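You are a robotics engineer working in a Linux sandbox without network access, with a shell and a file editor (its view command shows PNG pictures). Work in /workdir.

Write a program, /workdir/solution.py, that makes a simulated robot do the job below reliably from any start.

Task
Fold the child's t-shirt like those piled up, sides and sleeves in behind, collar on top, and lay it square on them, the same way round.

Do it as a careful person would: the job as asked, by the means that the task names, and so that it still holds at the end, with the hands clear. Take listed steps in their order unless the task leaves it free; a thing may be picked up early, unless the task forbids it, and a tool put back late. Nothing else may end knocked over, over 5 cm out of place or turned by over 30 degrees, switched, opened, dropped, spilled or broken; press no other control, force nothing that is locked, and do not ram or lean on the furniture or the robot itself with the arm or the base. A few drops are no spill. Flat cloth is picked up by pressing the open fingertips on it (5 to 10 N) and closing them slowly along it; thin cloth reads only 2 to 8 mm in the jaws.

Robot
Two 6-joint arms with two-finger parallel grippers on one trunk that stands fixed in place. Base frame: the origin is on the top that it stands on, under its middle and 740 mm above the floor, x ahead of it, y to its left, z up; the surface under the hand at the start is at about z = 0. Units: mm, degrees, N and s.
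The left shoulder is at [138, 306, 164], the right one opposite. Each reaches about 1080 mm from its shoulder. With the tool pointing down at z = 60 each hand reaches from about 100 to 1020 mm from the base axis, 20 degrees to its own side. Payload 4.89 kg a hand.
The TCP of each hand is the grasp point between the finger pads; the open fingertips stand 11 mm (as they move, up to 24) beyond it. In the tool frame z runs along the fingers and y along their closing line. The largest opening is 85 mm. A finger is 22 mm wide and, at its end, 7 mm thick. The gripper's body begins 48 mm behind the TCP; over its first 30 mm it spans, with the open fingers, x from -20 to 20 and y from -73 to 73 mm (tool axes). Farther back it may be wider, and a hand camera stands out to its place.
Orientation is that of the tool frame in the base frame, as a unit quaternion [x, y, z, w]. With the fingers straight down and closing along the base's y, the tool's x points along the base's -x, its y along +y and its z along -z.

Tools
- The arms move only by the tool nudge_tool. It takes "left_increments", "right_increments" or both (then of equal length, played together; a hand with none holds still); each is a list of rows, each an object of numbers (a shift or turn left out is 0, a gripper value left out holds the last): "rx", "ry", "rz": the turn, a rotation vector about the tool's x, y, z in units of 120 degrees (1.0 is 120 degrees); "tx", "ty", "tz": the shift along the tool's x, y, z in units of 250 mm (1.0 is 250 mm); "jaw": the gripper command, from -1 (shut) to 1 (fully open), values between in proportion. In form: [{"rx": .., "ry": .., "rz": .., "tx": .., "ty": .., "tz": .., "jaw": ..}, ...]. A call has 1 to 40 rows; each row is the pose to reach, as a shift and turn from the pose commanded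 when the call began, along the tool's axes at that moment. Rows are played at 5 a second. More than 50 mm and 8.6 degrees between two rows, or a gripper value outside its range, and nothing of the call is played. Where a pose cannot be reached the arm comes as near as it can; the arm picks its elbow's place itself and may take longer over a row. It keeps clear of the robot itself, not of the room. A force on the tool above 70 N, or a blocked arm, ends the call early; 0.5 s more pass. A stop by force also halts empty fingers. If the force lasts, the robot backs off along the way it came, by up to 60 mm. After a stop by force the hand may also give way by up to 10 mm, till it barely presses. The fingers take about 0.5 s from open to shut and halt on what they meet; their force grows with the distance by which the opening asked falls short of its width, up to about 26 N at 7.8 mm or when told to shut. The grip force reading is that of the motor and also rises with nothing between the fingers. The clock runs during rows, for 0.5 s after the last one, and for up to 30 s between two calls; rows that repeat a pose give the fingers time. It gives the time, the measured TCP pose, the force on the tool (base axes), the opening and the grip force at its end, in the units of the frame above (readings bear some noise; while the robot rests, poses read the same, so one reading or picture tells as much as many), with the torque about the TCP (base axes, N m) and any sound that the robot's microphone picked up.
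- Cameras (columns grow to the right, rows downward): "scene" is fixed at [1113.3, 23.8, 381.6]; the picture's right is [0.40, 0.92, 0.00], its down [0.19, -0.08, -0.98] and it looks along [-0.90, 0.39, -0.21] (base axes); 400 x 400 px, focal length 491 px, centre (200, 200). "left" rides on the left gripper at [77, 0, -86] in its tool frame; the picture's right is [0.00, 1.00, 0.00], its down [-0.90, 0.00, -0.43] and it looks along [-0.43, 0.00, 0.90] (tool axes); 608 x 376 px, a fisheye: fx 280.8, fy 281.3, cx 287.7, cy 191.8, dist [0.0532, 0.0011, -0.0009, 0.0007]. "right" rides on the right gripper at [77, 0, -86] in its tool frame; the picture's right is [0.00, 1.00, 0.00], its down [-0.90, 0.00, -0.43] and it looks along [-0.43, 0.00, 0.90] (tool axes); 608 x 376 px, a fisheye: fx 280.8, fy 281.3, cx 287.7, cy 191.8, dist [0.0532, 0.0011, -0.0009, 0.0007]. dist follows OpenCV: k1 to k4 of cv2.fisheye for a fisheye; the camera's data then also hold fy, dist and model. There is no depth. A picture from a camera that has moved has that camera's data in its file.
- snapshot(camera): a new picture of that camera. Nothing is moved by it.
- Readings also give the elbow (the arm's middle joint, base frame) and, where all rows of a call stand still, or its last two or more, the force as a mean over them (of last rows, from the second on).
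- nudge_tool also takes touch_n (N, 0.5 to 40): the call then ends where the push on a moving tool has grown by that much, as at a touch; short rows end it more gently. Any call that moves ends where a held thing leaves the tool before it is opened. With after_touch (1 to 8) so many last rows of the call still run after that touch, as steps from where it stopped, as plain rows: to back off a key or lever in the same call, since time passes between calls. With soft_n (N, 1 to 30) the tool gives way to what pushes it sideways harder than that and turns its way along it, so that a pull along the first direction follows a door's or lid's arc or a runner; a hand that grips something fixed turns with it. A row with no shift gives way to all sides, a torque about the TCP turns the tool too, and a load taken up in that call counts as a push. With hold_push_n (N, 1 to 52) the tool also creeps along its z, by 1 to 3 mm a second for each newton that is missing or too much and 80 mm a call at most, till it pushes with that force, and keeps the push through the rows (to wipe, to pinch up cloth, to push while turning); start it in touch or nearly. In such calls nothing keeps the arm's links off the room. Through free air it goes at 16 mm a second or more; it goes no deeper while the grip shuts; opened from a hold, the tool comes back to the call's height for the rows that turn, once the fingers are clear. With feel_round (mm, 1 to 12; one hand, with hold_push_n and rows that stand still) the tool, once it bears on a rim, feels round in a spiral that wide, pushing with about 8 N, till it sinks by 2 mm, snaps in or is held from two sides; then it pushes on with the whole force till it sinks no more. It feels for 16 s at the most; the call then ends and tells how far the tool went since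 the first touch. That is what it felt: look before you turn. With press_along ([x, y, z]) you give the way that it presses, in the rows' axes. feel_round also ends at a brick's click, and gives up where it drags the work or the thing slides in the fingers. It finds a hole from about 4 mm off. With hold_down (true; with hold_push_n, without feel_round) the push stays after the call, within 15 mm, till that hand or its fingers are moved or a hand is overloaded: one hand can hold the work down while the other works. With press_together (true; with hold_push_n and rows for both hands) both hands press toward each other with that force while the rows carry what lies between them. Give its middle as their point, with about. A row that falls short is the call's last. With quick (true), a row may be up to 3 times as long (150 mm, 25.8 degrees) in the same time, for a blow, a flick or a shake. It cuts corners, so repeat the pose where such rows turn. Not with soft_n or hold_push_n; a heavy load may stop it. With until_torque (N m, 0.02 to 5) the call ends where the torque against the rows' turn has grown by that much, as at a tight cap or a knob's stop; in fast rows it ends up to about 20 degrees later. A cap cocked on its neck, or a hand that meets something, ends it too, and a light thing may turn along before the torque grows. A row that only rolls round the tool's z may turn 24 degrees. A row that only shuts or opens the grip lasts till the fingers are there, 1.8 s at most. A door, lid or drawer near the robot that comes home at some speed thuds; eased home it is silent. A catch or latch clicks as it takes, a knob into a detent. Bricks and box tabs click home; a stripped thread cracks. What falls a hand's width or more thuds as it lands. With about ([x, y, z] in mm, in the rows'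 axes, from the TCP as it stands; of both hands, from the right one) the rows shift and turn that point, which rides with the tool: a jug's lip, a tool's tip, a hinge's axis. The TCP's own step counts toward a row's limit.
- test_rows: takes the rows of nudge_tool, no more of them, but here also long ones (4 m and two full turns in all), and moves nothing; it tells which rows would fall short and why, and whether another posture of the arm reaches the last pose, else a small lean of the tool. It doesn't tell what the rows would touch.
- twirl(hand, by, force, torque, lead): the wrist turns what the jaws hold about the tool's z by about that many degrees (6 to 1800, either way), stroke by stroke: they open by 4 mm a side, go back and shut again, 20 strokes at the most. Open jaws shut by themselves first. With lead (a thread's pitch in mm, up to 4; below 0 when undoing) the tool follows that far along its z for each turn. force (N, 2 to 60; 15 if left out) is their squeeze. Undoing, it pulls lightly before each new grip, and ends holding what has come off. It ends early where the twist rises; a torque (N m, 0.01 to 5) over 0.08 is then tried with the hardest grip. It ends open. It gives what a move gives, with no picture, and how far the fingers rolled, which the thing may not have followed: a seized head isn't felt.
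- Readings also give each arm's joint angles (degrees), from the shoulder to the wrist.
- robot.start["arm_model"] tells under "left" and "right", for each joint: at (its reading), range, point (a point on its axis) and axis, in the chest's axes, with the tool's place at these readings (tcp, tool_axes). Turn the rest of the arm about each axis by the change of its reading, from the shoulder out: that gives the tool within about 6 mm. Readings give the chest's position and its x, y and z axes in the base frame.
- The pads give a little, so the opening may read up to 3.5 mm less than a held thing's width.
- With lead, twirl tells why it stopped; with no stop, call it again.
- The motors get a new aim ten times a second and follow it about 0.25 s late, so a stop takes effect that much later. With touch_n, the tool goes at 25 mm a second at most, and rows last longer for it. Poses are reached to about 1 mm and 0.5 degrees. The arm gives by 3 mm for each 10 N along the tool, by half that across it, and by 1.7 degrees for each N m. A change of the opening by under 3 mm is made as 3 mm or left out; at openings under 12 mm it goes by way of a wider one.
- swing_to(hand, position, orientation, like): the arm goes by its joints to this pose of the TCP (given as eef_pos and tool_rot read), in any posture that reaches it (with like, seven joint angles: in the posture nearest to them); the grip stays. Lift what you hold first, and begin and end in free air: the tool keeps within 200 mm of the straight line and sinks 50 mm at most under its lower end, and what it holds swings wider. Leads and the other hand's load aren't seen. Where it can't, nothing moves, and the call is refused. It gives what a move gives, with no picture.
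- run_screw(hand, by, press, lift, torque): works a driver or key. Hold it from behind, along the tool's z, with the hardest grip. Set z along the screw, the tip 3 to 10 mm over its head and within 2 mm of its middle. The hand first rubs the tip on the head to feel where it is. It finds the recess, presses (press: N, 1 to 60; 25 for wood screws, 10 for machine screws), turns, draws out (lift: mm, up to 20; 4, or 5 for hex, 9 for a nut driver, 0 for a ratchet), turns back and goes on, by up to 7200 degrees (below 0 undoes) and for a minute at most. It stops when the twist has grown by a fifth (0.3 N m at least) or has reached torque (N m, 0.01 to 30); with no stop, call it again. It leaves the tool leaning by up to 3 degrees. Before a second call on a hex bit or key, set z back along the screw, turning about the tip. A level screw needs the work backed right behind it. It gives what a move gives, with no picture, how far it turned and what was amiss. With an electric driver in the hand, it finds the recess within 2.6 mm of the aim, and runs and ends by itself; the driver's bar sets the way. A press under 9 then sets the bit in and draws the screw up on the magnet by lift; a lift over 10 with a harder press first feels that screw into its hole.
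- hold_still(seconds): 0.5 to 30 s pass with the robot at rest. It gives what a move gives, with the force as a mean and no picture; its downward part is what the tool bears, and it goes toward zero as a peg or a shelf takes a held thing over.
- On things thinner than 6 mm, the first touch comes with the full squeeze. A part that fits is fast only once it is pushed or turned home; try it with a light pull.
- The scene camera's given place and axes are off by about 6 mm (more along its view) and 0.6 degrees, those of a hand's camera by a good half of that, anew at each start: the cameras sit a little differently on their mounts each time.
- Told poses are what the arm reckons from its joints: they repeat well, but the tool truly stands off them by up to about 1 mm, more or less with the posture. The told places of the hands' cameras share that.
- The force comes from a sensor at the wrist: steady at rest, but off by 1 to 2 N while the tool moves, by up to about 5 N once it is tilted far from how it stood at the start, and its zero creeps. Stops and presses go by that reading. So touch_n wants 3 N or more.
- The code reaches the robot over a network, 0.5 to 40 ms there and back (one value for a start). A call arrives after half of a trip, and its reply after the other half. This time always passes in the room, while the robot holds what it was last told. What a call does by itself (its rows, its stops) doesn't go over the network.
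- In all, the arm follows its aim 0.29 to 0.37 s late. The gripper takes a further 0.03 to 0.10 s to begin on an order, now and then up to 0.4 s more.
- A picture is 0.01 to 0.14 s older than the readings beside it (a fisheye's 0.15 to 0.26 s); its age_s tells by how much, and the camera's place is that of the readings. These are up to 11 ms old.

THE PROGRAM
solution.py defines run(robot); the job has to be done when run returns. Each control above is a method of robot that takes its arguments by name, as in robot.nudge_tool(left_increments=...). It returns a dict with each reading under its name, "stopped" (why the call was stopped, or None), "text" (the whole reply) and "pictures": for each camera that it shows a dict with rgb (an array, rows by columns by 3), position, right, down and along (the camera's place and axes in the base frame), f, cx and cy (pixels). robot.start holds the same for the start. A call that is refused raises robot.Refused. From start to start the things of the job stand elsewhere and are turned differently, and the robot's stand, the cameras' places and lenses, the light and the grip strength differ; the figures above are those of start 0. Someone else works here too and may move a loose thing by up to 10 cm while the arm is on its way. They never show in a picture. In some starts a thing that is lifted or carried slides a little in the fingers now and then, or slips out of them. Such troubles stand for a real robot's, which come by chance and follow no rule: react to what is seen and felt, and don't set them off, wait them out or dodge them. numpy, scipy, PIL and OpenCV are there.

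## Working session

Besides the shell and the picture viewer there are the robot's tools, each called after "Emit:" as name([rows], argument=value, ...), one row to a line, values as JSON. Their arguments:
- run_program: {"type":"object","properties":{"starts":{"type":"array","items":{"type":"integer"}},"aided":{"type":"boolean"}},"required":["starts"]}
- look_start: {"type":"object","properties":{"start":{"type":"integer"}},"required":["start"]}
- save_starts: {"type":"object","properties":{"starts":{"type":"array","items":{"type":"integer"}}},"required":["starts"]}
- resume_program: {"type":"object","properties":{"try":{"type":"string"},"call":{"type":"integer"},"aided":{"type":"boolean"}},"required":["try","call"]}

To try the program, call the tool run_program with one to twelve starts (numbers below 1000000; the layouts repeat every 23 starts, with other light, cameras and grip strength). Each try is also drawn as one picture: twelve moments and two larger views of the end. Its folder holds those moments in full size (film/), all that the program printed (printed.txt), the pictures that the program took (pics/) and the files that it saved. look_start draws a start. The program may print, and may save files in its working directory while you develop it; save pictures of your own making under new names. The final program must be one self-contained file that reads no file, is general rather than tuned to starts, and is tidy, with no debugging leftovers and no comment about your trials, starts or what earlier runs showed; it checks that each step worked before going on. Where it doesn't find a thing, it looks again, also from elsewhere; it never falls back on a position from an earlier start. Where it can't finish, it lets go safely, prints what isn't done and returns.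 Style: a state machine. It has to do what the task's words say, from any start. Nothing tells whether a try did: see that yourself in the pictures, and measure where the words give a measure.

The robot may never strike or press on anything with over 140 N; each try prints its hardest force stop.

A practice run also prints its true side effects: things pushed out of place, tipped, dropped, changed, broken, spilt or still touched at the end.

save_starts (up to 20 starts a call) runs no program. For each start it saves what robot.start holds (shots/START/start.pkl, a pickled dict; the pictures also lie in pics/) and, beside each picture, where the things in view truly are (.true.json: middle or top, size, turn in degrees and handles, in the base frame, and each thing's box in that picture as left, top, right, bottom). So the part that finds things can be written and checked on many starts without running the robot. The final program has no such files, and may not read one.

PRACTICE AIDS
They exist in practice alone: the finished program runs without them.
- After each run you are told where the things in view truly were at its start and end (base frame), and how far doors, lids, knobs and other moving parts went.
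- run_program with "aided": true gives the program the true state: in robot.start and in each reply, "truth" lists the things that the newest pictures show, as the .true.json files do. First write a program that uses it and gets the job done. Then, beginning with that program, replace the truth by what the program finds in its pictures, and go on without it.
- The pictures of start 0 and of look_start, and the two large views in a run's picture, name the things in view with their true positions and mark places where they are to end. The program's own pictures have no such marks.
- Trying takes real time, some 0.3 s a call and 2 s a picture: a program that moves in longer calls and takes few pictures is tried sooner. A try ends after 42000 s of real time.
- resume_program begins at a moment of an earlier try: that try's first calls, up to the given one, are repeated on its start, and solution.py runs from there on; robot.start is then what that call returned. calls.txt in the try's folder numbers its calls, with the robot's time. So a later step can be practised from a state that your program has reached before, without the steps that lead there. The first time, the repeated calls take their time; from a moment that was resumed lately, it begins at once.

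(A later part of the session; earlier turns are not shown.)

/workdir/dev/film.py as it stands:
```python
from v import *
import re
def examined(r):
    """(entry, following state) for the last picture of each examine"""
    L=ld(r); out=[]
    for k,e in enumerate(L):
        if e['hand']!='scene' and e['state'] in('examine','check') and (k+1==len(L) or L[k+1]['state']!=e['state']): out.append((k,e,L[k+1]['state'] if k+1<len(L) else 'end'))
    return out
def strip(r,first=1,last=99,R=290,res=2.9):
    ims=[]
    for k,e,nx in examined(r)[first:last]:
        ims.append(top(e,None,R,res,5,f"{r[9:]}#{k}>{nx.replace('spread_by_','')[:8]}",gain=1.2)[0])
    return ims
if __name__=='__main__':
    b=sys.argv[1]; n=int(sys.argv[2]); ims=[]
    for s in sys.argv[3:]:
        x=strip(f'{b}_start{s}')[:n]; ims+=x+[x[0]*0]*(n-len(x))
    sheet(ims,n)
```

```bash
cd /workdir; cat src/50_shirt*
```

```text
# ---------------------------------------------------------------- the shirt

SHIRT_HALF = [(140, 0), (140, 224), (177, 221), (214, 295), (112, 343), (55, 367), (45, 380), (1, 370)]
SHIRT = mirrored(SHIRT_HALF)
SHIRT_KITE = np.array([0.0, 280.0])
HEM_CORNER, CUFF_CORNER = np.array(SHIRT_HALF[0], float), np.array(SHIRT_HALF[3], float)
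FOLD_LINE, WAIST_LINE = 81.0, 174.0
TUCKED_HALF = [(FOLD_LINE, 0), (FOLD_LINE, 352), *SHIRT_HALF[5:]]


def along(corners, step=6.0):
    """Evenly spaced points along an open line."""
    corners = np.array(corners, float)
    return np.vstack([np.linspace(a, b, max(int(length(b - a) / step), 1), endpoint=False)
                      for a, b in zip(corners, corners[1:])])


class Tip:
    """A place where the cloth's outline sticks out, the way out of the cloth, and how unlike a sewn corner it is."""

    def __init__(self, sight, place, flaw=0.0):
        cloth = sight.points()
        self.place, self.flaw = np.array(place, float), flaw
        self.outward = unit(self.place - cloth[length(cloth - self.place) < 45].mean(0))


def find_tips(sight):
    """The convex corners of the cloth's outline, those with straight edges at a right angle first."""
    rim = ndimage.gaussian_filter1d(resample(sight.plan.outline(sight.cloth), 2), 0.8, axis=0, mode="wrap")
    before, after = np.roll(rim, 12, 0) - rim, np.roll(rim, -12, 0) - rim
    sharpness = (unit(before) * unit(after)).sum(-1)
    sharpness[sight.depth_at(rim + 0.3 * (before + after)) < 0] = -1
    peaks = (sharpness > -0.7) & (sharpness == ndimage.maximum_filter1d(sharpness, 21, mode="wrap"))
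    tips = []
    for peak in np.nonzero(peaks)[0]:
        edges = [rim[(peak + way * np.arange(4, 28)) % len(rim)] for way in (-1, 1)]
        fits = [np.linalg.svd(edge - edge.mean(0))[1:] for edge in edges]
        crooked = sum(spread[1] for spread, _ in fits) / 5
        tips.append(Tip(sight, rim[peak], crooked + 4 * abs(fits[0][1][0] @ fits[1][1][0])))
    return sorted(tips, key=lambda tip: tip.flaw)


def farthest_tip(sight, near, radius, way):
    """The part of the cloth round a place that lies farthest along a way, or None."""
    cloth = sight.points()
    cloth = cloth[length(cloth - near) < radius]
    if len(cloth) == 0:
        return None
    reach = cloth @ way
    return Tip(sight, cloth[reach > reach.max() - 3].mean(0))


def find_hem(sight, tips, kite):
    """The shirt's frame, if its hem and the lower ends of its sides lie open; else None."""
    edges = [along([(side * HEM_CORNER[0], 0), (side * HEM_CORNER[0], 130)]) for side in (-1, 1)]
    edges.append(along([-HEM_CORNER, HEM_CORNER]))
    rim, inside = np.vstack(edges), along([(-100, 40), (-100, 140), (100, 140), (100, 40)], 20)
    found = []
    for first, second in itertools.permutations(tips, 2):
        guess = Frame((first.place + second.place) / 2, heading(second.place - first.place) + 90)
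        if 210 < length(second.place - first.place) < 310 and np.median(abs(sight.depth_at(guess.place(rim)))) < 18:
            frame, match = sight.settle(rim, guess)
            least = min(np.mean(abs(sight.depth_at(frame.place(edge))) < 15) for edge in edges)
            agrees = kite is None or length(frame.own(kite.origin) - SHIRT_KITE) < 70
            cornered = np.all(sight.depth_at(frame.place([-HEM_CORNER, HEM_CORNER])) > -35)
            if least > 0.65 and agrees and cornered and np.all(sight.depth_at(frame.place(inside)) > 0):
                found.append((match, frame))
    return max(found, key=lambda f: f[0])[1] if found else None


def find_cuffs(sight, frame):
    """The outer corners of both sleeves, if they stick out about where a shirt in this frame has them; else None."""
    cuffs = []
    for side in (-1, 1):
        way = unit(frame.place((side, 0.45)) - frame.origin)
        tip = farthest_tip(sight, frame.place(CUFF_CORNER * [side, 1]), 80, way)
        if tip is None or side * frame.own(tip.place)[0] < 165 or sight.depth_at(tip.place + 20 * way) > -12:
            return None
        cuffs.append(tip)
    return cuffs


class Sheet:
    """A face-up shirt with some sides (-1, 1) folded in, and how far its outline is from a smooth one's."""

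    def __init__(self, sight, kite, tucked):
        right, left = (np.array(TUCKED_HALF if side in tucked else SHIRT_HALF, float) for side in (1, -1))
        outline = np.vstack([right, left[::-1] * [-1, 1]])
        rim = resample(outline, 6)
        body = rim[(abs(rim[:, 0]) < 100) | (rim[:, 1] < 190)]
        chest, _ = sight.settle(body - SHIRT_KITE, kite, (-6, 6))
        self.frame = Frame(chest.place(-SHIRT_KITE), chest.collar)
        self.kite = chest.own(kite.origin)
        self.lack = np.percentile(-sight.depth_at(self.frame.place(body)), 95)
        beyond = -sight.plan.depth(sight.plan.fill(self.frame.place(outline)))[sight.cloth]
        across, level = self.frame.own(sight.points()).T
        self.hem = {side: (side * across[abs(level - 25) < 15]).max(initial=0) for side in (-1, 1)}
        self.excess = {side: beyond[side * across > 0].max(initial=0) for side in (-1, 1)}
        self.sleeves_out = all(sight.depth_at(self.frame.place((side * 155, 265))) > 0
                               for side in (-1, 1) if side not in tucked)
        self.loose = [side for side in tucked if self.excess[side] > 19]
        self.stray = max([0] + [self.excess[side] for side in (-1, 1) if side not in tucked])

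    def is_smooth(self):
        return self.lack < 11 and self.stray < 25 and length(self.kite) < 18 and self.sleeves_out


class Box:
    """A folded shirt measured by its outline: the frame at the middle of its lower edge, its width and length."""

    def __init__(self, sight, kite):
        rim = resample(sight.plan.outline(sight.cloth), 3)
        normals = heading(np.roll(rim, 3, 0) - np.roll(rim, -3, 0))
        chest = kite
        for window in (45, 25, 12):
            off = wrap(normals - chest.collar, 90)
            straight = (abs(off) < window) & (chest.own(rim)[:, 1] < 45)
            chest = Frame(kite.origin, chest.collar + off[straight].sum() / max(straight.sum(), 1))
        levels = chest.own(sight.points())
        bottom, top = levels[:, 1].min(), levels[:, 1].max()
        rows = [row for row in (levels[abs(levels[:, 1] - y) < 3, 0] for y in np.linspace(bottom + 25, top - 50, 9))]
        left, right = (np.median([end(row) for row in rows]) for end in (np.min, np.max))
        columns = [levels[abs(levels[:, 0] - x) < 3, 1] for x in np.linspace(left, right, 9)[1:-1]]
        bottom = np.median([column.min() for column in columns])
        self.frame = Frame(chest.place(((left + right) / 2, bottom)), chest.collar)
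        self.width, self.base, self.length = right - left + 2, np.ptp(rows[0]) + 2, top - bottom + 2
        self.rim, self.kite = rim, self.frame.own(kite.origin)
        own = self.frame.own(rim)
        self.flare = np.ptp(own[:, 0]) + 2 - self.base
        beyond = np.maximum(abs(own[:, 0]) - self.width / 2, -own[:, 1])
        self.excess = beyond.max()
        self.lack = np.percentile(-beyond[own[:, 1] < self.length - 55], 90)

    def is_folded(self):
        """Whether it has about the pile's size, the collar at its upper edge's middle and no loose flap."""
        above_kite = self.length - self.kite[1] - (SHIRT[:, 1].max() - SHIRT_KITE[1])
        return (150 < self.base < 195 and self.width < 203 and 182 < self.length < 220 and abs(self.kite[0]) < 18
                and -8 < above_kite < 27 and self.excess < 22 and self.lack < 16)

    def is_square_on(self, pile):
        own = pile.own(self.rim)
        beyond = np.array([-own.min(0), own.max(0)]) - PILE_SIZE / 2
        return (self.is_folded() and self.excess < 12 and self.lack < 13 and -22 < beyond.min() and beyond.max() < 14
                and abs(wrap(self.frame.collar - pile.collar)) < 8)
```

```bash
cd /workdir; cat src/60_plan*
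```

```text
# ---------------------------------------------------------------- planning moves with cloth in the hands

WORK_CENTRE = np.array([370.0, 0.0])
PINCH_WIDTH, RIDGE, STROKE = 45.0, 22.0, 40.0
TIP_BITE, TURNOVER_BITE, FOLD_BITE = 38.0, 32.0, 34.0
STRIP_INSET, PACKET_INSET, PACKET_STROKE = 38.0, 28.0, 40.0
CRAMPED_SPAN = 290.0


class Grip:
    """A pinch: one fingertip stays at the place while the other sweeps the cloth in from outward."""

    def __init__(self, place, outward):
        self.place, self.outward = np.array(place, float), unit(outward)


class Carry:
    """What one hand does: its grip, the stations (place, height, turn) from there on, and its way off the cloth."""

    opening, steepest = PINCH_WIDTH, 30.0

    def __init__(self, grip, stations, leave, stroke=STROKE):
        self.grip, self.leave, self.stroke = grip, unit(leave), stroke
        yaw = wrap(heading(grip.outward) - 90, 180)
        self.keys = np.array([pose(place, z, yaw + turn) for place, z, turn in [(grip.place, 0, 0), *stations]])
        own = np.eye(len(self.keys))
        self.blend = np.vstack([own[[0, 0]], between(own), own[[-1, -1]]])

    def swept(self, keys):
        """Poses all along the way, from above the grip to above the place where the hand leaves."""
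        poses = self.blend @ keys
        poses[:2, :2] += self.opening / 2 * self.grip.outward
        poses[-2:, :2] += self.stroke * self.leave
        poses[[0, -1], 2] += TRAVEL_HEIGHT, 50
        return poses

    def allowed(self, changes):
        """Changes of yaw and lean at the key poses, less what would spoil the pinch."""
        across = at_height(left_of(self.grip.outward), 0.0)[[2, 0, 1]]
        return np.vstack([(changes[0] @ across) * across, changes[1:]])


class Push(Carry):
    """A way of shut fingers through stations (place, height), flat side first; the hand may lean any way."""

    opening, steepest = 0.0, 62.0

    def __init__(self, stations):
        (start, z), (second, _) = stations[:2]
        super().__init__(Grip(start, left_of(second - start)), [(*station, 0) for station in stations[1:]], start, 0.0)
        self.keys[0, 2] = z

    def allowed(self, changes):
        return np.tile(changes.mean(0), (len(changes), 1))


def between(keys, count=4):
    at = np.linspace(0, len(keys) - 1, count * (len(keys) - 1) + 1)
    return np.column_stack([np.interp(at, range(len(keys)), column) for column in np.transpose(keys)])


def crowding(left, right):
    """How far two arms, each given as (spheres, margins), are from having ample room at each pose."""
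    return sum(np.maximum(ROOMY - margin, 0) ** 2 for margin in (left[1], right[1], gap(left[0], right[0])))


def ways_round(carries):
    """The upright key poses for the ways round that the wrists may take the grips, with their crowding."""
    options = {h: [(None, own_room(h, parked(h)[None]))] for h in HANDS}
    for hand, carry in carries.items():
        turned_keys = [carry.keys + [0, 0, 0, turn, 0, 0] for turn in (0, -180, 180)]
        options[hand] = [(keys, own_room(hand, carry.swept(keys))) for keys in turned_keys]
    ways = []
    for (left_keys, left), (right_keys, right) in itertools.product(*options.values()):
        keys = {h: k for h, k in zip(HANDS, (left_keys, right_keys)) if h in carries}
        twist = sum(abs(k[:, 3]).max() for k in keys.values())
        ways.append((math.sqrt(crowding(left, right).max()) + 0.01 * twist, keys))
    return sorted(ways, key=lambda way: way[0])


def lean_clear(carries, keys):
    """Lean and turn the hands at their key poses till the arms have room; returns the keys and the merit lost."""
    def leant(x):
        return {h: keys[h] + np.pad(carries[h].allowed(changes), ((0, 0), (3, 0)))
                for h, changes in zip(keys, x.reshape(len(keys), -1, 3))}

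    def cost(x):
        arms, nudged = {h: own_room(h, parked(h)[None]) for h in HANDS}, {}
        for hand, path in leant(x).items():
            poses = carries[hand].swept(path)
            arms[hand], *nudged[hand] = (own_room(hand, poses + 0.2 * step) for step in (0, *np.eye(6)[3:]))
        crowded, slopes = crowding(*arms.values()), []
        for hand, carry in carries.items():
            change = [crowding(*{**arms, hand: arm}.values()) - crowded for arm in nudged[hand]]
            slopes.append(carry.allowed(carry.blend.T @ np.transpose(change) / 0.2))
        return crowded.sum() + (weights * x * x).sum(), np.ravel(slopes) + 2 * weights * x

    weights = np.ravel([np.outer([0.08] + [0.01] * (len(k) - 2) + [0.02], [5, 1, 1]) for k in keys.values()])
    paths = leant(optimize.minimize(cost, 0 * weights, jac=True, method="L-BFGS-B", options=dict(maxfun=80, ftol=3e-4)).x)
    margin = margins({h: carries[h].swept(paths[h]) if h in carries else parked(h) for h in HANDS}).min()
    pinch_lean, lean = (max(length(path[part, 4:]).max() for path in paths.values()) for part in (slice(1), slice(None)))
    if margin < TIGHT or pinch_lean > min(carry.steepest for carry in carries.values()):
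        return paths, math.inf
    twist = max(abs(paths[h] - keys[h])[:, 3].max() for h in keys)
    return paths, 0.6 * (pinch_lean + twist) + 0.3 * lean + 2 * max(ROOMY - 4 - margin, 0)


class Move:
    """Carries by hand, with the frame that the cloth is laid down in and the merit of doing it that way."""

    def __init__(self, merit, carries, frame, flip=False):
        self.merit, self.carries, self.frame, self.flip = merit, carries, frame, flip


def best_move(moves, possible=None, sequel=None, tries=8):
    """The possible move that keeps most of its merit once the arms' room, now and for its sequel, is counted."""
    likely = []
    for move in sorted(moves, key=lambda move: -move.merit):
        if len(likely) >= 2 * tries and move.merit < likely[2 * tries - 1][0]:
            break
        ways = ways_round(move.carries)
        likely += [(move.merit - 0.25 * crowded, move, keys) for crowded, keys in ways[:3] if crowded < ways[0][0] + 25]
        likely.sort(key=lambda option: -option[0])
    best = -math.inf, None, None
    for number, (hope, move, keys) in enumerate(likely[:3 * tries]):
        if best[1] and (hope < best[0] + 4 or number >= tries):
            break
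        keys, loss = lean_clear(move.carries, keys)
        if sequel and move.merit - loss > best[0]:
            loss += sequel(move.frame)
        if move.merit - loss > best[0]:
            if not possible or possible({h: carry.swept(keys[h]) for h, carry in move.carries.items()}):
                best = move.merit - loss, move, keys
    if best[1] is None:
        raise NoRoom("the arms have no room for the move")
    move = best[1]
    move.merit = best[0]
    for hand, carry in move.carries.items():
        carry.keys = best[2][hand]
    return move


def trouble(moves):
    """How much merit the best of some later moves would lose."""
    try:
        return -best_move(moves, tries=3).merit
    except NoRoom:
        return 150.0


def either_way(first, second, frame, merit=0.0):
    """Both ways of sharing two carries between the hands, the one with uncrossed arms first."""
    if first.grip.place[1] < second.grip.place[1]:
        first, second = second, first
    return [Move(merit, dict(left=first, right=second), frame),
            Move(merit, dict(left=copy.copy(second), right=copy.copy(first)), frame)]


def shortlist(merits, frames, each=5):
    """The numbers of the best few frames for each direction, not too close to each other."""
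    chosen = []
    for collar in np.unique(frames[:, 2]):
        numbers = np.nonzero((frames[:, 2] == collar) & (merits > merits.max() - 120))[0]
        for _ in range(each):
            if len(numbers):
                chosen.append(numbers[np.argmax(merits[numbers])])
                numbers = numbers[length(frames[numbers, :2] - frames[chosen[-1], :2]) > 45]
    return chosen


class Ground:
    """How much room there is at each place of the table to lay cloth down."""

    def __init__(self, table, pile):
        self.plan = Plan(WORK_CENTRE, 900, 10.0)
        points = self.plan.points
        shoulders = [length(points - SHOULDER[hand][:2]) for hand in HANDS]
        self.off_pile = pile_margin(pile, points) - 15
        self.off_robot = np.minimum(np.minimum(*shoulders) - 85, length(np.maximum(points, [0, -math.inf])) - 60)
        self.usable = np.minimum.reduce([self.off_pile, self.off_robot, table_margin(table, points),
                                         900 - np.maximum(*shoulders), points[..., 0] + 30])
        self.handy = np.minimum(self.usable - 45, np.minimum(*shoulders) - 250)

    def places(self, outline, reach, start, corners):
        """The better frames, with merits, for laying an outline down so that some corners can be taken next.

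        The hands are so far to each side and come from y = start.
        """
        rim = resample(outline, 40)
        body = np.vstack([rim, *(rim.mean(0) + part * (rim[::2] - rim.mean(0)) for part in (0.35, 0.7))])
        grips = np.array([(-reach, -15), (reach, -15), (-reach, 40), (reach, 40)])
        trail = along([(-60, start - 40), (60, start - 40)], 40)
        swept = along([(-reach, 0), (-reach, start), (reach, start), (reach, 0)], 40)
        origins = np.stack(np.mgrid[80:700:20, -460:461:20], -1).reshape(-1, 2).astype(float)
        merits, frames = [], []
        for collar in range(0, 360, 15):
            def room(field, points, enough=0):
                return np.minimum(self.plan.sample(field, origins[:, None] + turned(points, collar - 90), -300), enough)

            under = room(self.usable, body, 50)
            merits.append(under.min(1) + 8 * np.minimum(under, 0).mean(1)
                          + 2 * room(self.usable, grips).min(1) + 0.5 * room(self.off_pile, trail).min(1)
                          + 4 * room(self.off_robot, swept).min(1) + room(self.handy, corners).sum(1)
                          - 0.1 * length(origins + turned(rim.mean(0), collar - 90) - WORK_CENTRE))
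            frames.append(np.column_stack([origins, np.full(len(origins), collar)]))
        merits, frames = np.concatenate(merits), np.concatenate(frames)
        better = merits > min(merits.max() - 45, 0)
        return merits[better], frames[better]


def drawing_out(ground, grip, hands=HANDS):
    """Moves in which one hand lifts the shirt clear of the table and lays it down in a line."""
    hang = 440.0
    shape = mirrored([(30, -40), (80, 130), (80, 300), (40, 400)])
    merits, frames = ground.places(shape, 10, hang + 40, [(0, 0), (-20, 365), (50, 365)])
    merits = merits - 25 * abs(np.cos(np.radians(frames[:, 2])))
    for number in shortlist(merits, frames):
        frame = Frame(frames[number, :2], frames[number, 2])
        leave = -towards(frame.collar)
        turn = float(wrap(heading(leave) - heading(grip.outward)))
        stations = [(grip.place, 300, 0), (frame.place((0, hang)), hang + 30, turn), (frame.origin, 10, turn)]
        for hand in sorted(hands, key=lambda h: length(grip.place - SHOULDER[h][:2])):
            yield Move(merits[number] - 0.03 * abs(turn), {hand: Carry(grip, stations, leave)}, frame)


def two_handed(merits, frames, across, turns):
    """Ratings for turning a pair of grips by these angles, as (rating, number, index of the left hand's grip)."""
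    for left in (0, 1):
        before, after = (towards(heading(across) + turn + 180 * (1 - left))[..., 1] for turn in (0, turns))
        rating = merits - 0.05 * abs(turns) - 200 * (np.maximum(-0.2 - after, 0) + max(-0.5 - before, 0))
        yield from ((rating[number], number, left) for number in shortlist(rating, frames))


# How the shirt is held by two tips: how far apart the hands go, by how much less at the end, how far it hangs below
# them, and, with the first tip toward -x, the outline that it comes to lie in and the corners to be taken next.
Drape = collections.namedtuple("Drape", "span slack hang shape corners")


def spreading(ground, grips, body, drape, flips, cramped):
    """Moves in which both hands lift the shirt, hold it so far apart and lay it down as a sheet.

    flips gives the merit of turning it over (True) and of not doing so (False), where these are allowed.
    A cramped move drags the sheet less far and ends with the hands nearer to each other.
    """
    span, hang, shape, corners = drape.span, drape.hang, np.array(drape.shape), np.array(drape.corners)
    middle, across = (grips[0].place + grips[1].place) / 2, grips[1].place - grips[0].place
    if left_of(across) @ (body - middle) < 0:
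        grips, across, shape, corners = grips[::-1], -across, shape * [-1, 1], corners * [-1, 1]
    drag, last_span = (60, min(CRAMPED_SPAN, span - drape.slack)) if cramped else (110, span - drape.slack)
    shape = np.clip(shape, [-180, -math.inf], [180, math.inf]) if cramped else shape

    def carry(grip, side, frame, mirror, turn):
        start, top = (frame.place(mirror * [side * apart / 2, hang + drag]) for apart in (length(across), span))
        halfway = (middle + frame.place((0, hang + drag))) / 2 + side * turned(across, turn / 2) / 2
        stations = [(grip.place, 130, 0), (halfway, 0.5 * hang + 120, turn / 2), (start, hang + 45, turn),
                    (top, hang + 25, turn), (frame.place(mirror * [side * last_span / 2, 0]), 8, turn)]
        leave = turned(mirror * turned(grip.outward, -heading(across)), frame.collar - 90)
        return Carry(grip, stations, leave, 10 if cramped else STROKE)

    for flip, bonus in flips.items():
        mirror = np.array([-1 if flip else 1, 1])
        merits, frames = ground.places(shape * mirror, last_span / 2 - 10, hang + drag, corners * mirror)
        turns = wrap(frames[:, 2] - 90 + 180 * flip - heading(across))
        for rating, number, left in two_handed(merits, frames, across, turns):
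            frame = Frame(frames[number, :2], frames[number, 2])
            pair = [carry(grip, side, frame, mirror, turns[number]) for grip, side in zip(grips, (-1, 1))]
            yield Move(rating + bonus - 40 * cramped, dict(left=pair[left], right=pair[1 - left]), frame, flip)


def tucking(shirt, side, lines=(FOLD_LINE, FOLD_LINE)):
    """Moves in which both hands pinch up a fold line, lift it till the sleeve hangs, and lay it on the flap.

    The line lies so far from the shirt's middle at the hem and at the shoulder.
    """
    outward, pair = shirt.place((side, 0)) - shirt.origin, []
    for x, y, taut in ((lines[0] - RIDGE, 16, -1), (lines[1] - RIDGE, 336, 1)):
        top, end = (shirt.place((side * (x + shift), y + taut)) for shift in (-126, 2))
        pair.append(Carry(Grip(shirt.place((side * x, y)), outward), [(top, 140, 0), (end, 9, 0)], outward))
    return either_way(*pair, shirt)


class Packet:
    """A shirt that is folded in half, or will be once it is lifted by pinches so far from its fold and its sides."""

    def __init__(self, fold, width, size, bite=FOLD_BITE, inset=PACKET_INSET):
        self.fold, self.width, self.size, self.bite, self.inset = fold, width, size, bite, inset

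    def carries(self, target, floor, wider=0.0, stroke=STROKE):
        """The two carries that lay the packet down on a floor with its fold at the target's origin."""
        fold, hang, turn = self.fold, self.size - self.bite, float(wrap(target.collar - self.fold.collar))
        middle = (fold.place((0, self.size)) + target.place((0, self.size + 30))) / 2
        for side in (-1, 1):
            x = side * (self.width / 2 - self.inset + wider)
            stations = [(fold.place((x, self.bite + 0.9 * hang)), hang + 25, 0),
                        (middle + turned((x, 0), fold.collar - 90 + turn / 2), floor + hang + 30, turn / 2),
                        (target.place((x + side, self.size + 30)), floor + hang + 15, turn),
                        (target.place((x + side, self.bite - 5)), floor + 15, turn)]
            grip = Grip(fold.place((x, self.bite)), -towards(fold.collar))
            yield Carry(grip, stations, -towards(target.collar), stroke)


def stacking(packet, pile):
    """Moves in which both hands lay the packet on the pile; short of room they stand wider and stroke less."""
    target = Frame(pile.place((0, -packet.size / 2 + 4)), pile.collar)
    return [move for merit, wider, stroke in ((0, 0, PACKET_STROKE), (-6, 10, PACKET_STROKE), (-10, 10, 8))
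            for move in either_way(*packet.carries(target, PILE_TOP, wider, stroke), target, merit)]


def patting(pile, level, width):
    """Moves in which both hands push the sides of what lies on the pile in to a width, at a level along the pile."""
    pair = [Push([(pile.place((side * x, level)), PILE_TOP + 3) for x in (130, width / 2 + 11, 130)]) for side in (-1, 1)]
    return either_way(*pair, pile)


def unrolling(hem):
    """Moves in which both hands sweep up and outward over a hem that is rolled back, so that it falls open."""
    way = ((62, 5), (36, 5), (14, 19), (-30, 19))
    return [move for x in (80, 105) for move in
            either_way(*(Push([(hem.place((side * x, y)), z) for y, z in way]) for side in (-1, 1)), hem, -0.3 * x)]


def readying(ground, packet, pile, wider):
    """Moves in which both hands lay the packet on the table, turned about like the pile."""
    shape = mirrored([(packet.width / 2 + 15, -35), (packet.width / 2 + 25, packet.size + 15)])
    merits, frames = ground.places(shape, packet.width / 2, packet.size + 80, mirrored([(45, FOLD_BITE)]))
    merits -= 0.15 * abs(wrap(frames[:, 2] - pile.collar)) + 0.02 * length(frames[:, :2] - packet.fold.origin)
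    turns = wrap(frames[:, 2] - packet.fold.collar)
    for rating, number, left in two_handed(merits, frames, towards(packet.fold.collar - 90), turns):
        frame = Frame(frames[number, :2], frames[number, 2])
        pair = list(packet.carries(frame, 0.0, wider))
        yield Move(rating, dict(left=pair[left], right=pair[1 - left]), frame)
```

```bash
cd /workdir; python dev/log.py 021 310 335 | cut -c1-220 | head -150; cat dev/hooks.py | head -120; cat dev/b7.py; cat dev/t29.py dev/fin.py
```

```text
310 |hem !the left hand fell sho [k-4,-2 l18 h121,147 e76,14 nosleeve] |hem !the arms have no room [k-6,-2 l17 h123,145 e80,14 nosleeve] . . . . |hem . . . .
335 |hem [k-3,-5 l30 h141,143 e5,3 nosleeve] . . . . . . . |hem [k-8,-9 l7 h140,141 e8,3 nosleeve] |hem [k-3,-8 l6 h144,138 e7,5 nosleeve] . .

# ================================================================ development hooks
import os, pickle, time, traceback
T0 = time.time()
LOG = []; STATE = ['']; JOB = [None]
def dlog(*a):
    with open("dev.txt", "a") as f: print(*a, file=f)
def start_no(): return int(os.getcwd().split("start")[-1].split("_")[0])
def tee(truth):
    for t in truth or []:
        if t["name"] == "small t-shirt": return t
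class Spy:
    def __init__(s, robot):
        s.r = robot; s.start = robot.start; s.Refused = robot.Refused; s.n = 0; s.last = robot.start; s.truth = robot.start.get("truth")
    def __getattr__(s, name):
        def f(**kw):
            r = getattr(s.r, name)(**kw); s.n += 1
            if name == "snapshot":
                s.truth = r.get("truth"); t = tee(s.truth)
                LOG.append(dict(call=s.n, hand=kw["camera"], data=dict(r["pictures"][kw["camera"]]), truth=s.truth, reading={k: v for k, v in s.last.items() if k not in ("pictures", "arm_model", "text")}))
                dlog(s.n, "snap#%d" % (len(LOG) - 1), kw["camera"], t and (t["own_corners"], t["neck"], t["lies_open"], t["top_z"]))
                LOG[-1]["state"] = STATE[0]; LOG[-1]["where"] = JOB[0].where; f_ = open("log.pkl", "ab"); pickle.dump(LOG[-1], f_); f_.close(); LOG[-1] = None
            elif name == "test_rows":
                if "fall short" in r["text"]: dlog(s.n, "TEST", r["text"][:300].replace("\n", " "))
            else:
                s.last = r
                rows = max([len(v) for k, v in kw.items() if k.endswith("increments")] + [0])
                dlog(s.n, "t=%.1f real=%.0f rows=%d" % (r["clock"], time.time() - T0, rows), *["|%s %s w%.1f g%.0f F%s" % (h[0], [round(v) for v in r[h + "_eef_pos"]], r[h + "_width"], r[h + "_grip_force"], r[h + "_contact_force"]) for h in HANDS], (r["stopped"] or "")[:160])
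                if "short" in r["text"]: dlog("TEXT", [np.round(JOB[0].hands.aim[h]).tolist() for h in HANDS], r["text"][r["text"].find("hand out of") - 6:][:300].replace("\n", " "))
            return r
        return f

STATES = "survey examine draw_out spread_by_ends spread_by_corner spread_by_cuffs spread_by_hem unroll_hem tuck_side tuck_again fold_in_half turn_packet stack check pat_square lift_off recover".split()
def dev_run(robot, limit=220, peek=(), setup=None):
    import functools
    robot = Spy(robot); J = JOB[0] = Job(robot); trail = []
    for name in STATES:
        if not hasattr(J, name): continue
        def wrapped(f, name):
            @functools.wraps(f)
            def w():
                if robot.last["clock"] > limit and name not in ("examine", "check", "stack", "pat_square"): trail.append("TIMEOUT"); return None
                STATE[0] = name; dlog("== " + name); t0 = time.process_time()
                if name != "examine": trail.append(name.replace("spread_by_", "").replace("_side", ""))
                try: r = f()
                except Setback as e: dlog("SETBACK", e); raise
                if name == "survey": dlog("pile", J.pile and (J.pile.origin.round(), round(J.pile.collar)), [(round(heading(n)), o) for n, o in J.table], J.where)
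                dlog("cpu %.1f" % (time.process_time() - t0))
                return r
            return w
        setattr(J, name, wrapped(getattr(J, name), name))
    J.state = J.survey
    take0, lay0 = J.take, J.lay
    def take(move, *a, **k):
        dlog("move", round(move.merit), "flip" if move.flip else "", move.frame.origin.round(), round(move.frame.collar), {h: (c.grip.place.round().tolist(), c.keys[0, 3:].round().tolist(), c.keys[-1].round().tolist(), c.stroke) for h, c in move.carries.items()})
        take0(move, *a, **k)
    def lay(move, *a, **k):
        if STATE[0] in peek: robot.snapshot(camera="scene")
        lay0(move, *a, **k)
    J.take, J.lay = take, lay
    for cls in (Sheet, Box):
        def init(s, *a, f=cls.__init__):
            f(s, *a); dlog(type(s).__name__, {k: np.round(list(v.values()) if isinstance(v, dict) else v, 0).tolist() if k != "frame" else (v.origin.round().tolist(), round(v.collar, 1)) for k, v in vars(s).items() if k not in ("sleeves_out", "rim")}, getattr(s, "sleeves_out", ""))
        cls.__init__ = init
    if setup: setup(J)
    try: J.run()
    except Exception: dlog(traceback.format_exc()); print(traceback.format_exc()[-400:])
    robot.snapshot(camera="scene")
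    print(" ".join(trail), "t=%.0f" % robot.last["clock"])

def run(robot):
    dev_run(robot, 520)
from film import *
ims=[]; n=int(sys.argv[2])
for a in sys.argv[3:]:
    s,_,f=a.partition(':'); x=strip(f'{sys.argv[1]}_start{s}',int(f or 1),99,290,2.3)[:n]
    if x: ims+=x+[x[0]*0]*(n-len(x))
sheet(ims,n)
from v import *
from t16 import upright
def pile_of(L):
    for e in L[::-1]:
        if e['state']=='stack' and e['hand']!='scene':
            S=Sight(pic(e),(450,0),800,PILE_TOP-5); P=[p for p in find_piles(S) if p[1]>.7]
            eye=e['data']['position']
            if P and eye[2]>380:
                F=min(P,key=lambda p:length(p[0].origin-eye[:2]))[0]
                return find_piles(Sight(pic(e),F.origin,260,PILE_TOP-5))[0][0]
if __name__=='__main__':
  ims=[]
  for s in sys.argv[2:]:
    r=f'{sys.argv[1]}_start{s}'; L=ld(r); E=[e for e in L if e['state']=='check' and e['hand']!='scene']
    if not E: continue
    e=E[-1]; F=pile_of(L); t=truth(e); R=140; res=.8
    im=upright(e,F,57,R,res,s,0)
    def q(p): return (int((p[0]+R)/res),int((R-p[1])/res))
    cv2.rectangle(im,q((-90,99.5)),q((90,-99.5)),(255,255,0),1)
    ims.append(im)
    S=Sight(pic(e),F.origin,260,57); S.keep_largest(); Q=F.own(S.points())
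    print(s,'beyond pile box (left,bottom,right,top)',np.r_[-Q.min(0)-PILE_SIZE/2,Q.max(0)-PILE_SIZE/2].round().astype(int).tolist(),end=' ')
    if t: print('top',t['top_z'],[F.own(c[:2]).round().astype(int).tolist() for c in t['own_corners']+[t['neck']]],end='')
    print()
  sheet(ims,4)
```

```bash
cd /workdir; rm -f view/a.png; cd dev; OMP_NUM_THREADS=1 python t29.py 021 7 310:1 310:8 310:15 335:1 335:8 335:15; cd ..; grep -v "^cpu" runs/021_start310/dev.txt | cut -c1-260 | grep -E "==|SETBACK|move|Sheet|TEXT|pile" | head -120
```

```text
== survey
pile (array([382.,  45.]), 116) [(45, np.float64(470.0)), (135, np.float64(382.0)), (-45, np.float64(478.0))] [188.31832184 204.30599971]
== examine
== draw_out
move -13  [100. 100.] -60 {'right': ([156.0, 142.0], [124.0, 0.0, -0.0], [100.0, 100.0, 10.0, 30.0, 5.0, 0.0], 40.0)}
== examine
== spread_by_ends
move -47  [ 80. -20.] -30 {'left': ([101.0, 89.0], [35.0, 6.0, 4.0], [178.0, 149.0, 8.0, -18.0, 1.0, -2.0], 40.0), 'right': ([243.0, -247.0], [1.0, 9.0, 0.0], [-18.0, -189.0, 8.0, -51.0, -3.0, 17.0], 40.0)}
== examine
Sheet {'frame': ([-69.0, -101.0], 9.2), 'kite': [-13.0, -12.0], 'lack': 133.0, 'hem': [0.0, 141.0], 'excess': [29.0, 9.0], 'loose': [], 'stray': 29.0} True
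== spread_by_cuffs
move -132 flip [ 140. -280.] 60 {'left': ([162.0, 133.0], [1.0, 2.0, 0.0], [14.0, -208.0, 8.0, 52.0, 22.0, 17.0], 10), 'right': ([231.0, -235.0], [26.0, 6.0, 3.0], [266.0, -352.0, 8.0, 76.0, 12.0, -21.0], 10)}
== examine
Sheet {'frame': ([147.0, -492.0], 95.1), 'kite': [44.0, -29.0], 'lack': 269.0, 'hem': [0.0, 0.0], 'excess': [81.0, 131.0], 'loose': [], 'stray': 131.0} False
== spread_by_cuffs
move -86 flip [ 160. -120.] -30 {'left': ([291.0, -337.0], [-14.0, 20.0, -5.0], [245.0, 27.0, 8.0, 73.0, 0.0, 0.0], 40.0), 'right': ([14.0, -193.0], [-80.0, -2.0, 8.0], [75.0, -267.0, 8.0, 4.0, 8.0, 36.0], 40.0)}
== examine
Sheet {'frame': ([380.0, -262.0], 150.7), 'kite': [-0.0, -35.0], 'lack': 73.0, 'hem': [137.0, 157.0], 'excess': [11.0, 15.0], 'loose': [], 'stray': 15.0} True
== spread_by_hem
move -361  [ 180. -320.] 90 {'left': ([415.0, -141.0], [-74.0, 0.0, 0.0], [306.0, -320.0, 8.0, -135.0, 11.0, 4.0], 40.0), 'right': ([305.0, -336.0], [-19.0, 11.0, -4.0], [54.0, -320.0, 8.0, -71.0, -11.0, 51.0], 40.0)}
TEXT [[306.0, -320.0, 8.0, -135.0, 11.0, 4.0], [54.0, -320.0, 8.0, -71.0, -11.0, 51.0]] right hand out of reach, approached as far as the arm can: row 1 (row 1: the arm would meet the robot's body; short by 4.0 mm and 0.0 degrees) left joints allow a turn abou
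SETBACK the left hand fell short
== recover
TEXT [[308.0, -322.0, 9.0, -135.0, 12.0, 4.0], [53.0, -324.0, 13.0, -71.0, -11.0, 51.0]] right hand out of reach, approached as far as the arm can: row 4 (row 4: the arm would meet the robot's body; short by 24.0 mm and 0.0 degrees) left joints allow a turn ab
== examine
Sheet {'frame': ([187.0, -348.0], 91.1), 'kite': [-4.0, -2.0], 'lack': 18.0, 'hem': [121.0, 147.0], 'excess': [76.0, 14.0], 'loose': [], 'stray': 76.0} False
== spread_by_hem
SETBACK the arms have no room for the move
== recover
== examine
Sheet {'frame': ([188.0, -349.0], 91.1), 'kite': [-6.0, -2.0], 'lack': 17.0, 'hem': [123.0, 145.0], 'excess': [80.0, 14.0], 'loose': [], 'stray': 80.0} False
== draw_out
move -18  [100. 100.] -60 {'right': ([297.0, -315.0], [-134.0, 3.0, 3.0], [100.0, 100.0, 10.0, 30.0, 5.0, 0.0], 40.0)}
== examine
== spread_by_ends
move -57 flip [ 80. -20.] -30 {'left': ([105.0, 92.0], [32.0, 4.0, 3.0], [183.0, 159.0, 8.0, -35.0, 1.0, -2.0], 40.0), 'right': ([337.0, -217.0], [64.0, 0.0, 0.0], [-23.0, -199.0, 8.0, -2.0, -5.0, 19.0], 40.0)}
== examine
== spread_by_corner
== spread_by_cuffs
move -99 flip [ 120. -280.] 60 {'left': ([289.0, -62.0], [-134.0, 0.0, 0.0], [-6.0, -208.0, 8.0, -7.0, 26.0, 14.0], 10), 'right': ([-26.0, -210.0], [-52.0, -7.0, 9.0], [246.0, -352.0, 8.0, 73.0, 23.0, -27.0], 10)}
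== examine
SETBACK the arms find no way to their goals
== recover
TEXT [[-15.0, -228.0, 66.0, -7.0, 26.0, 14.0], [265.0, -362.0, 54.0, 73.0, 23.0, -27.0]]  left hand out of reach, approached as far as the arm can: row 5 (row 5: the arm would meet the other arm; short by 25.0 mm and 0.0 degrees) right_eef_pos: [274.9, -374.0,
== examine
== spread_by_hem
move -429  [ 120. -360.] 75 {'left': ([155.0, 6.0], [7.0, 0.0, 0.0], [244.0, -393.0, 8.0, -150.0, 21.0, 25.0], 40.0), 'right': ([334.0, -134.0], [97.0, 0.0, 0.0], [-4.0, -327.0, 8.0, -56.0, -15.0, 44.0], 40.0)}
== examine
== survey
pile (array([385.,  49.]), 116) [(45, np.float64(470.0)), (135, np.float64(382.0)), (-45, np.float64(478.0))] [ 185.07506156 -198.7867029 ]
== examine
== survey
pile (array([383.,  44.]), 116) [(45, np.float64(470.0)), (135, np.float64(382.0)), (-45, np.float64(478.0))] [ 183.79061799 -204.78643035]
== examine
== survey
pile (array([383.,  47.]), 116) [(45, np.float64(470.0)), (135, np.float64(382.0)), (-45, np.float64(478.0))] [ 183.93990068 -201.8668138 ]
== examine
== survey
pile (array([381.,  44.]), 116) [(45, np.float64(470.0)), (135, np.float64(382.0)), (-45, np.float64(478.0))] [ 182.50661818 -204.94811181]
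== examine
```

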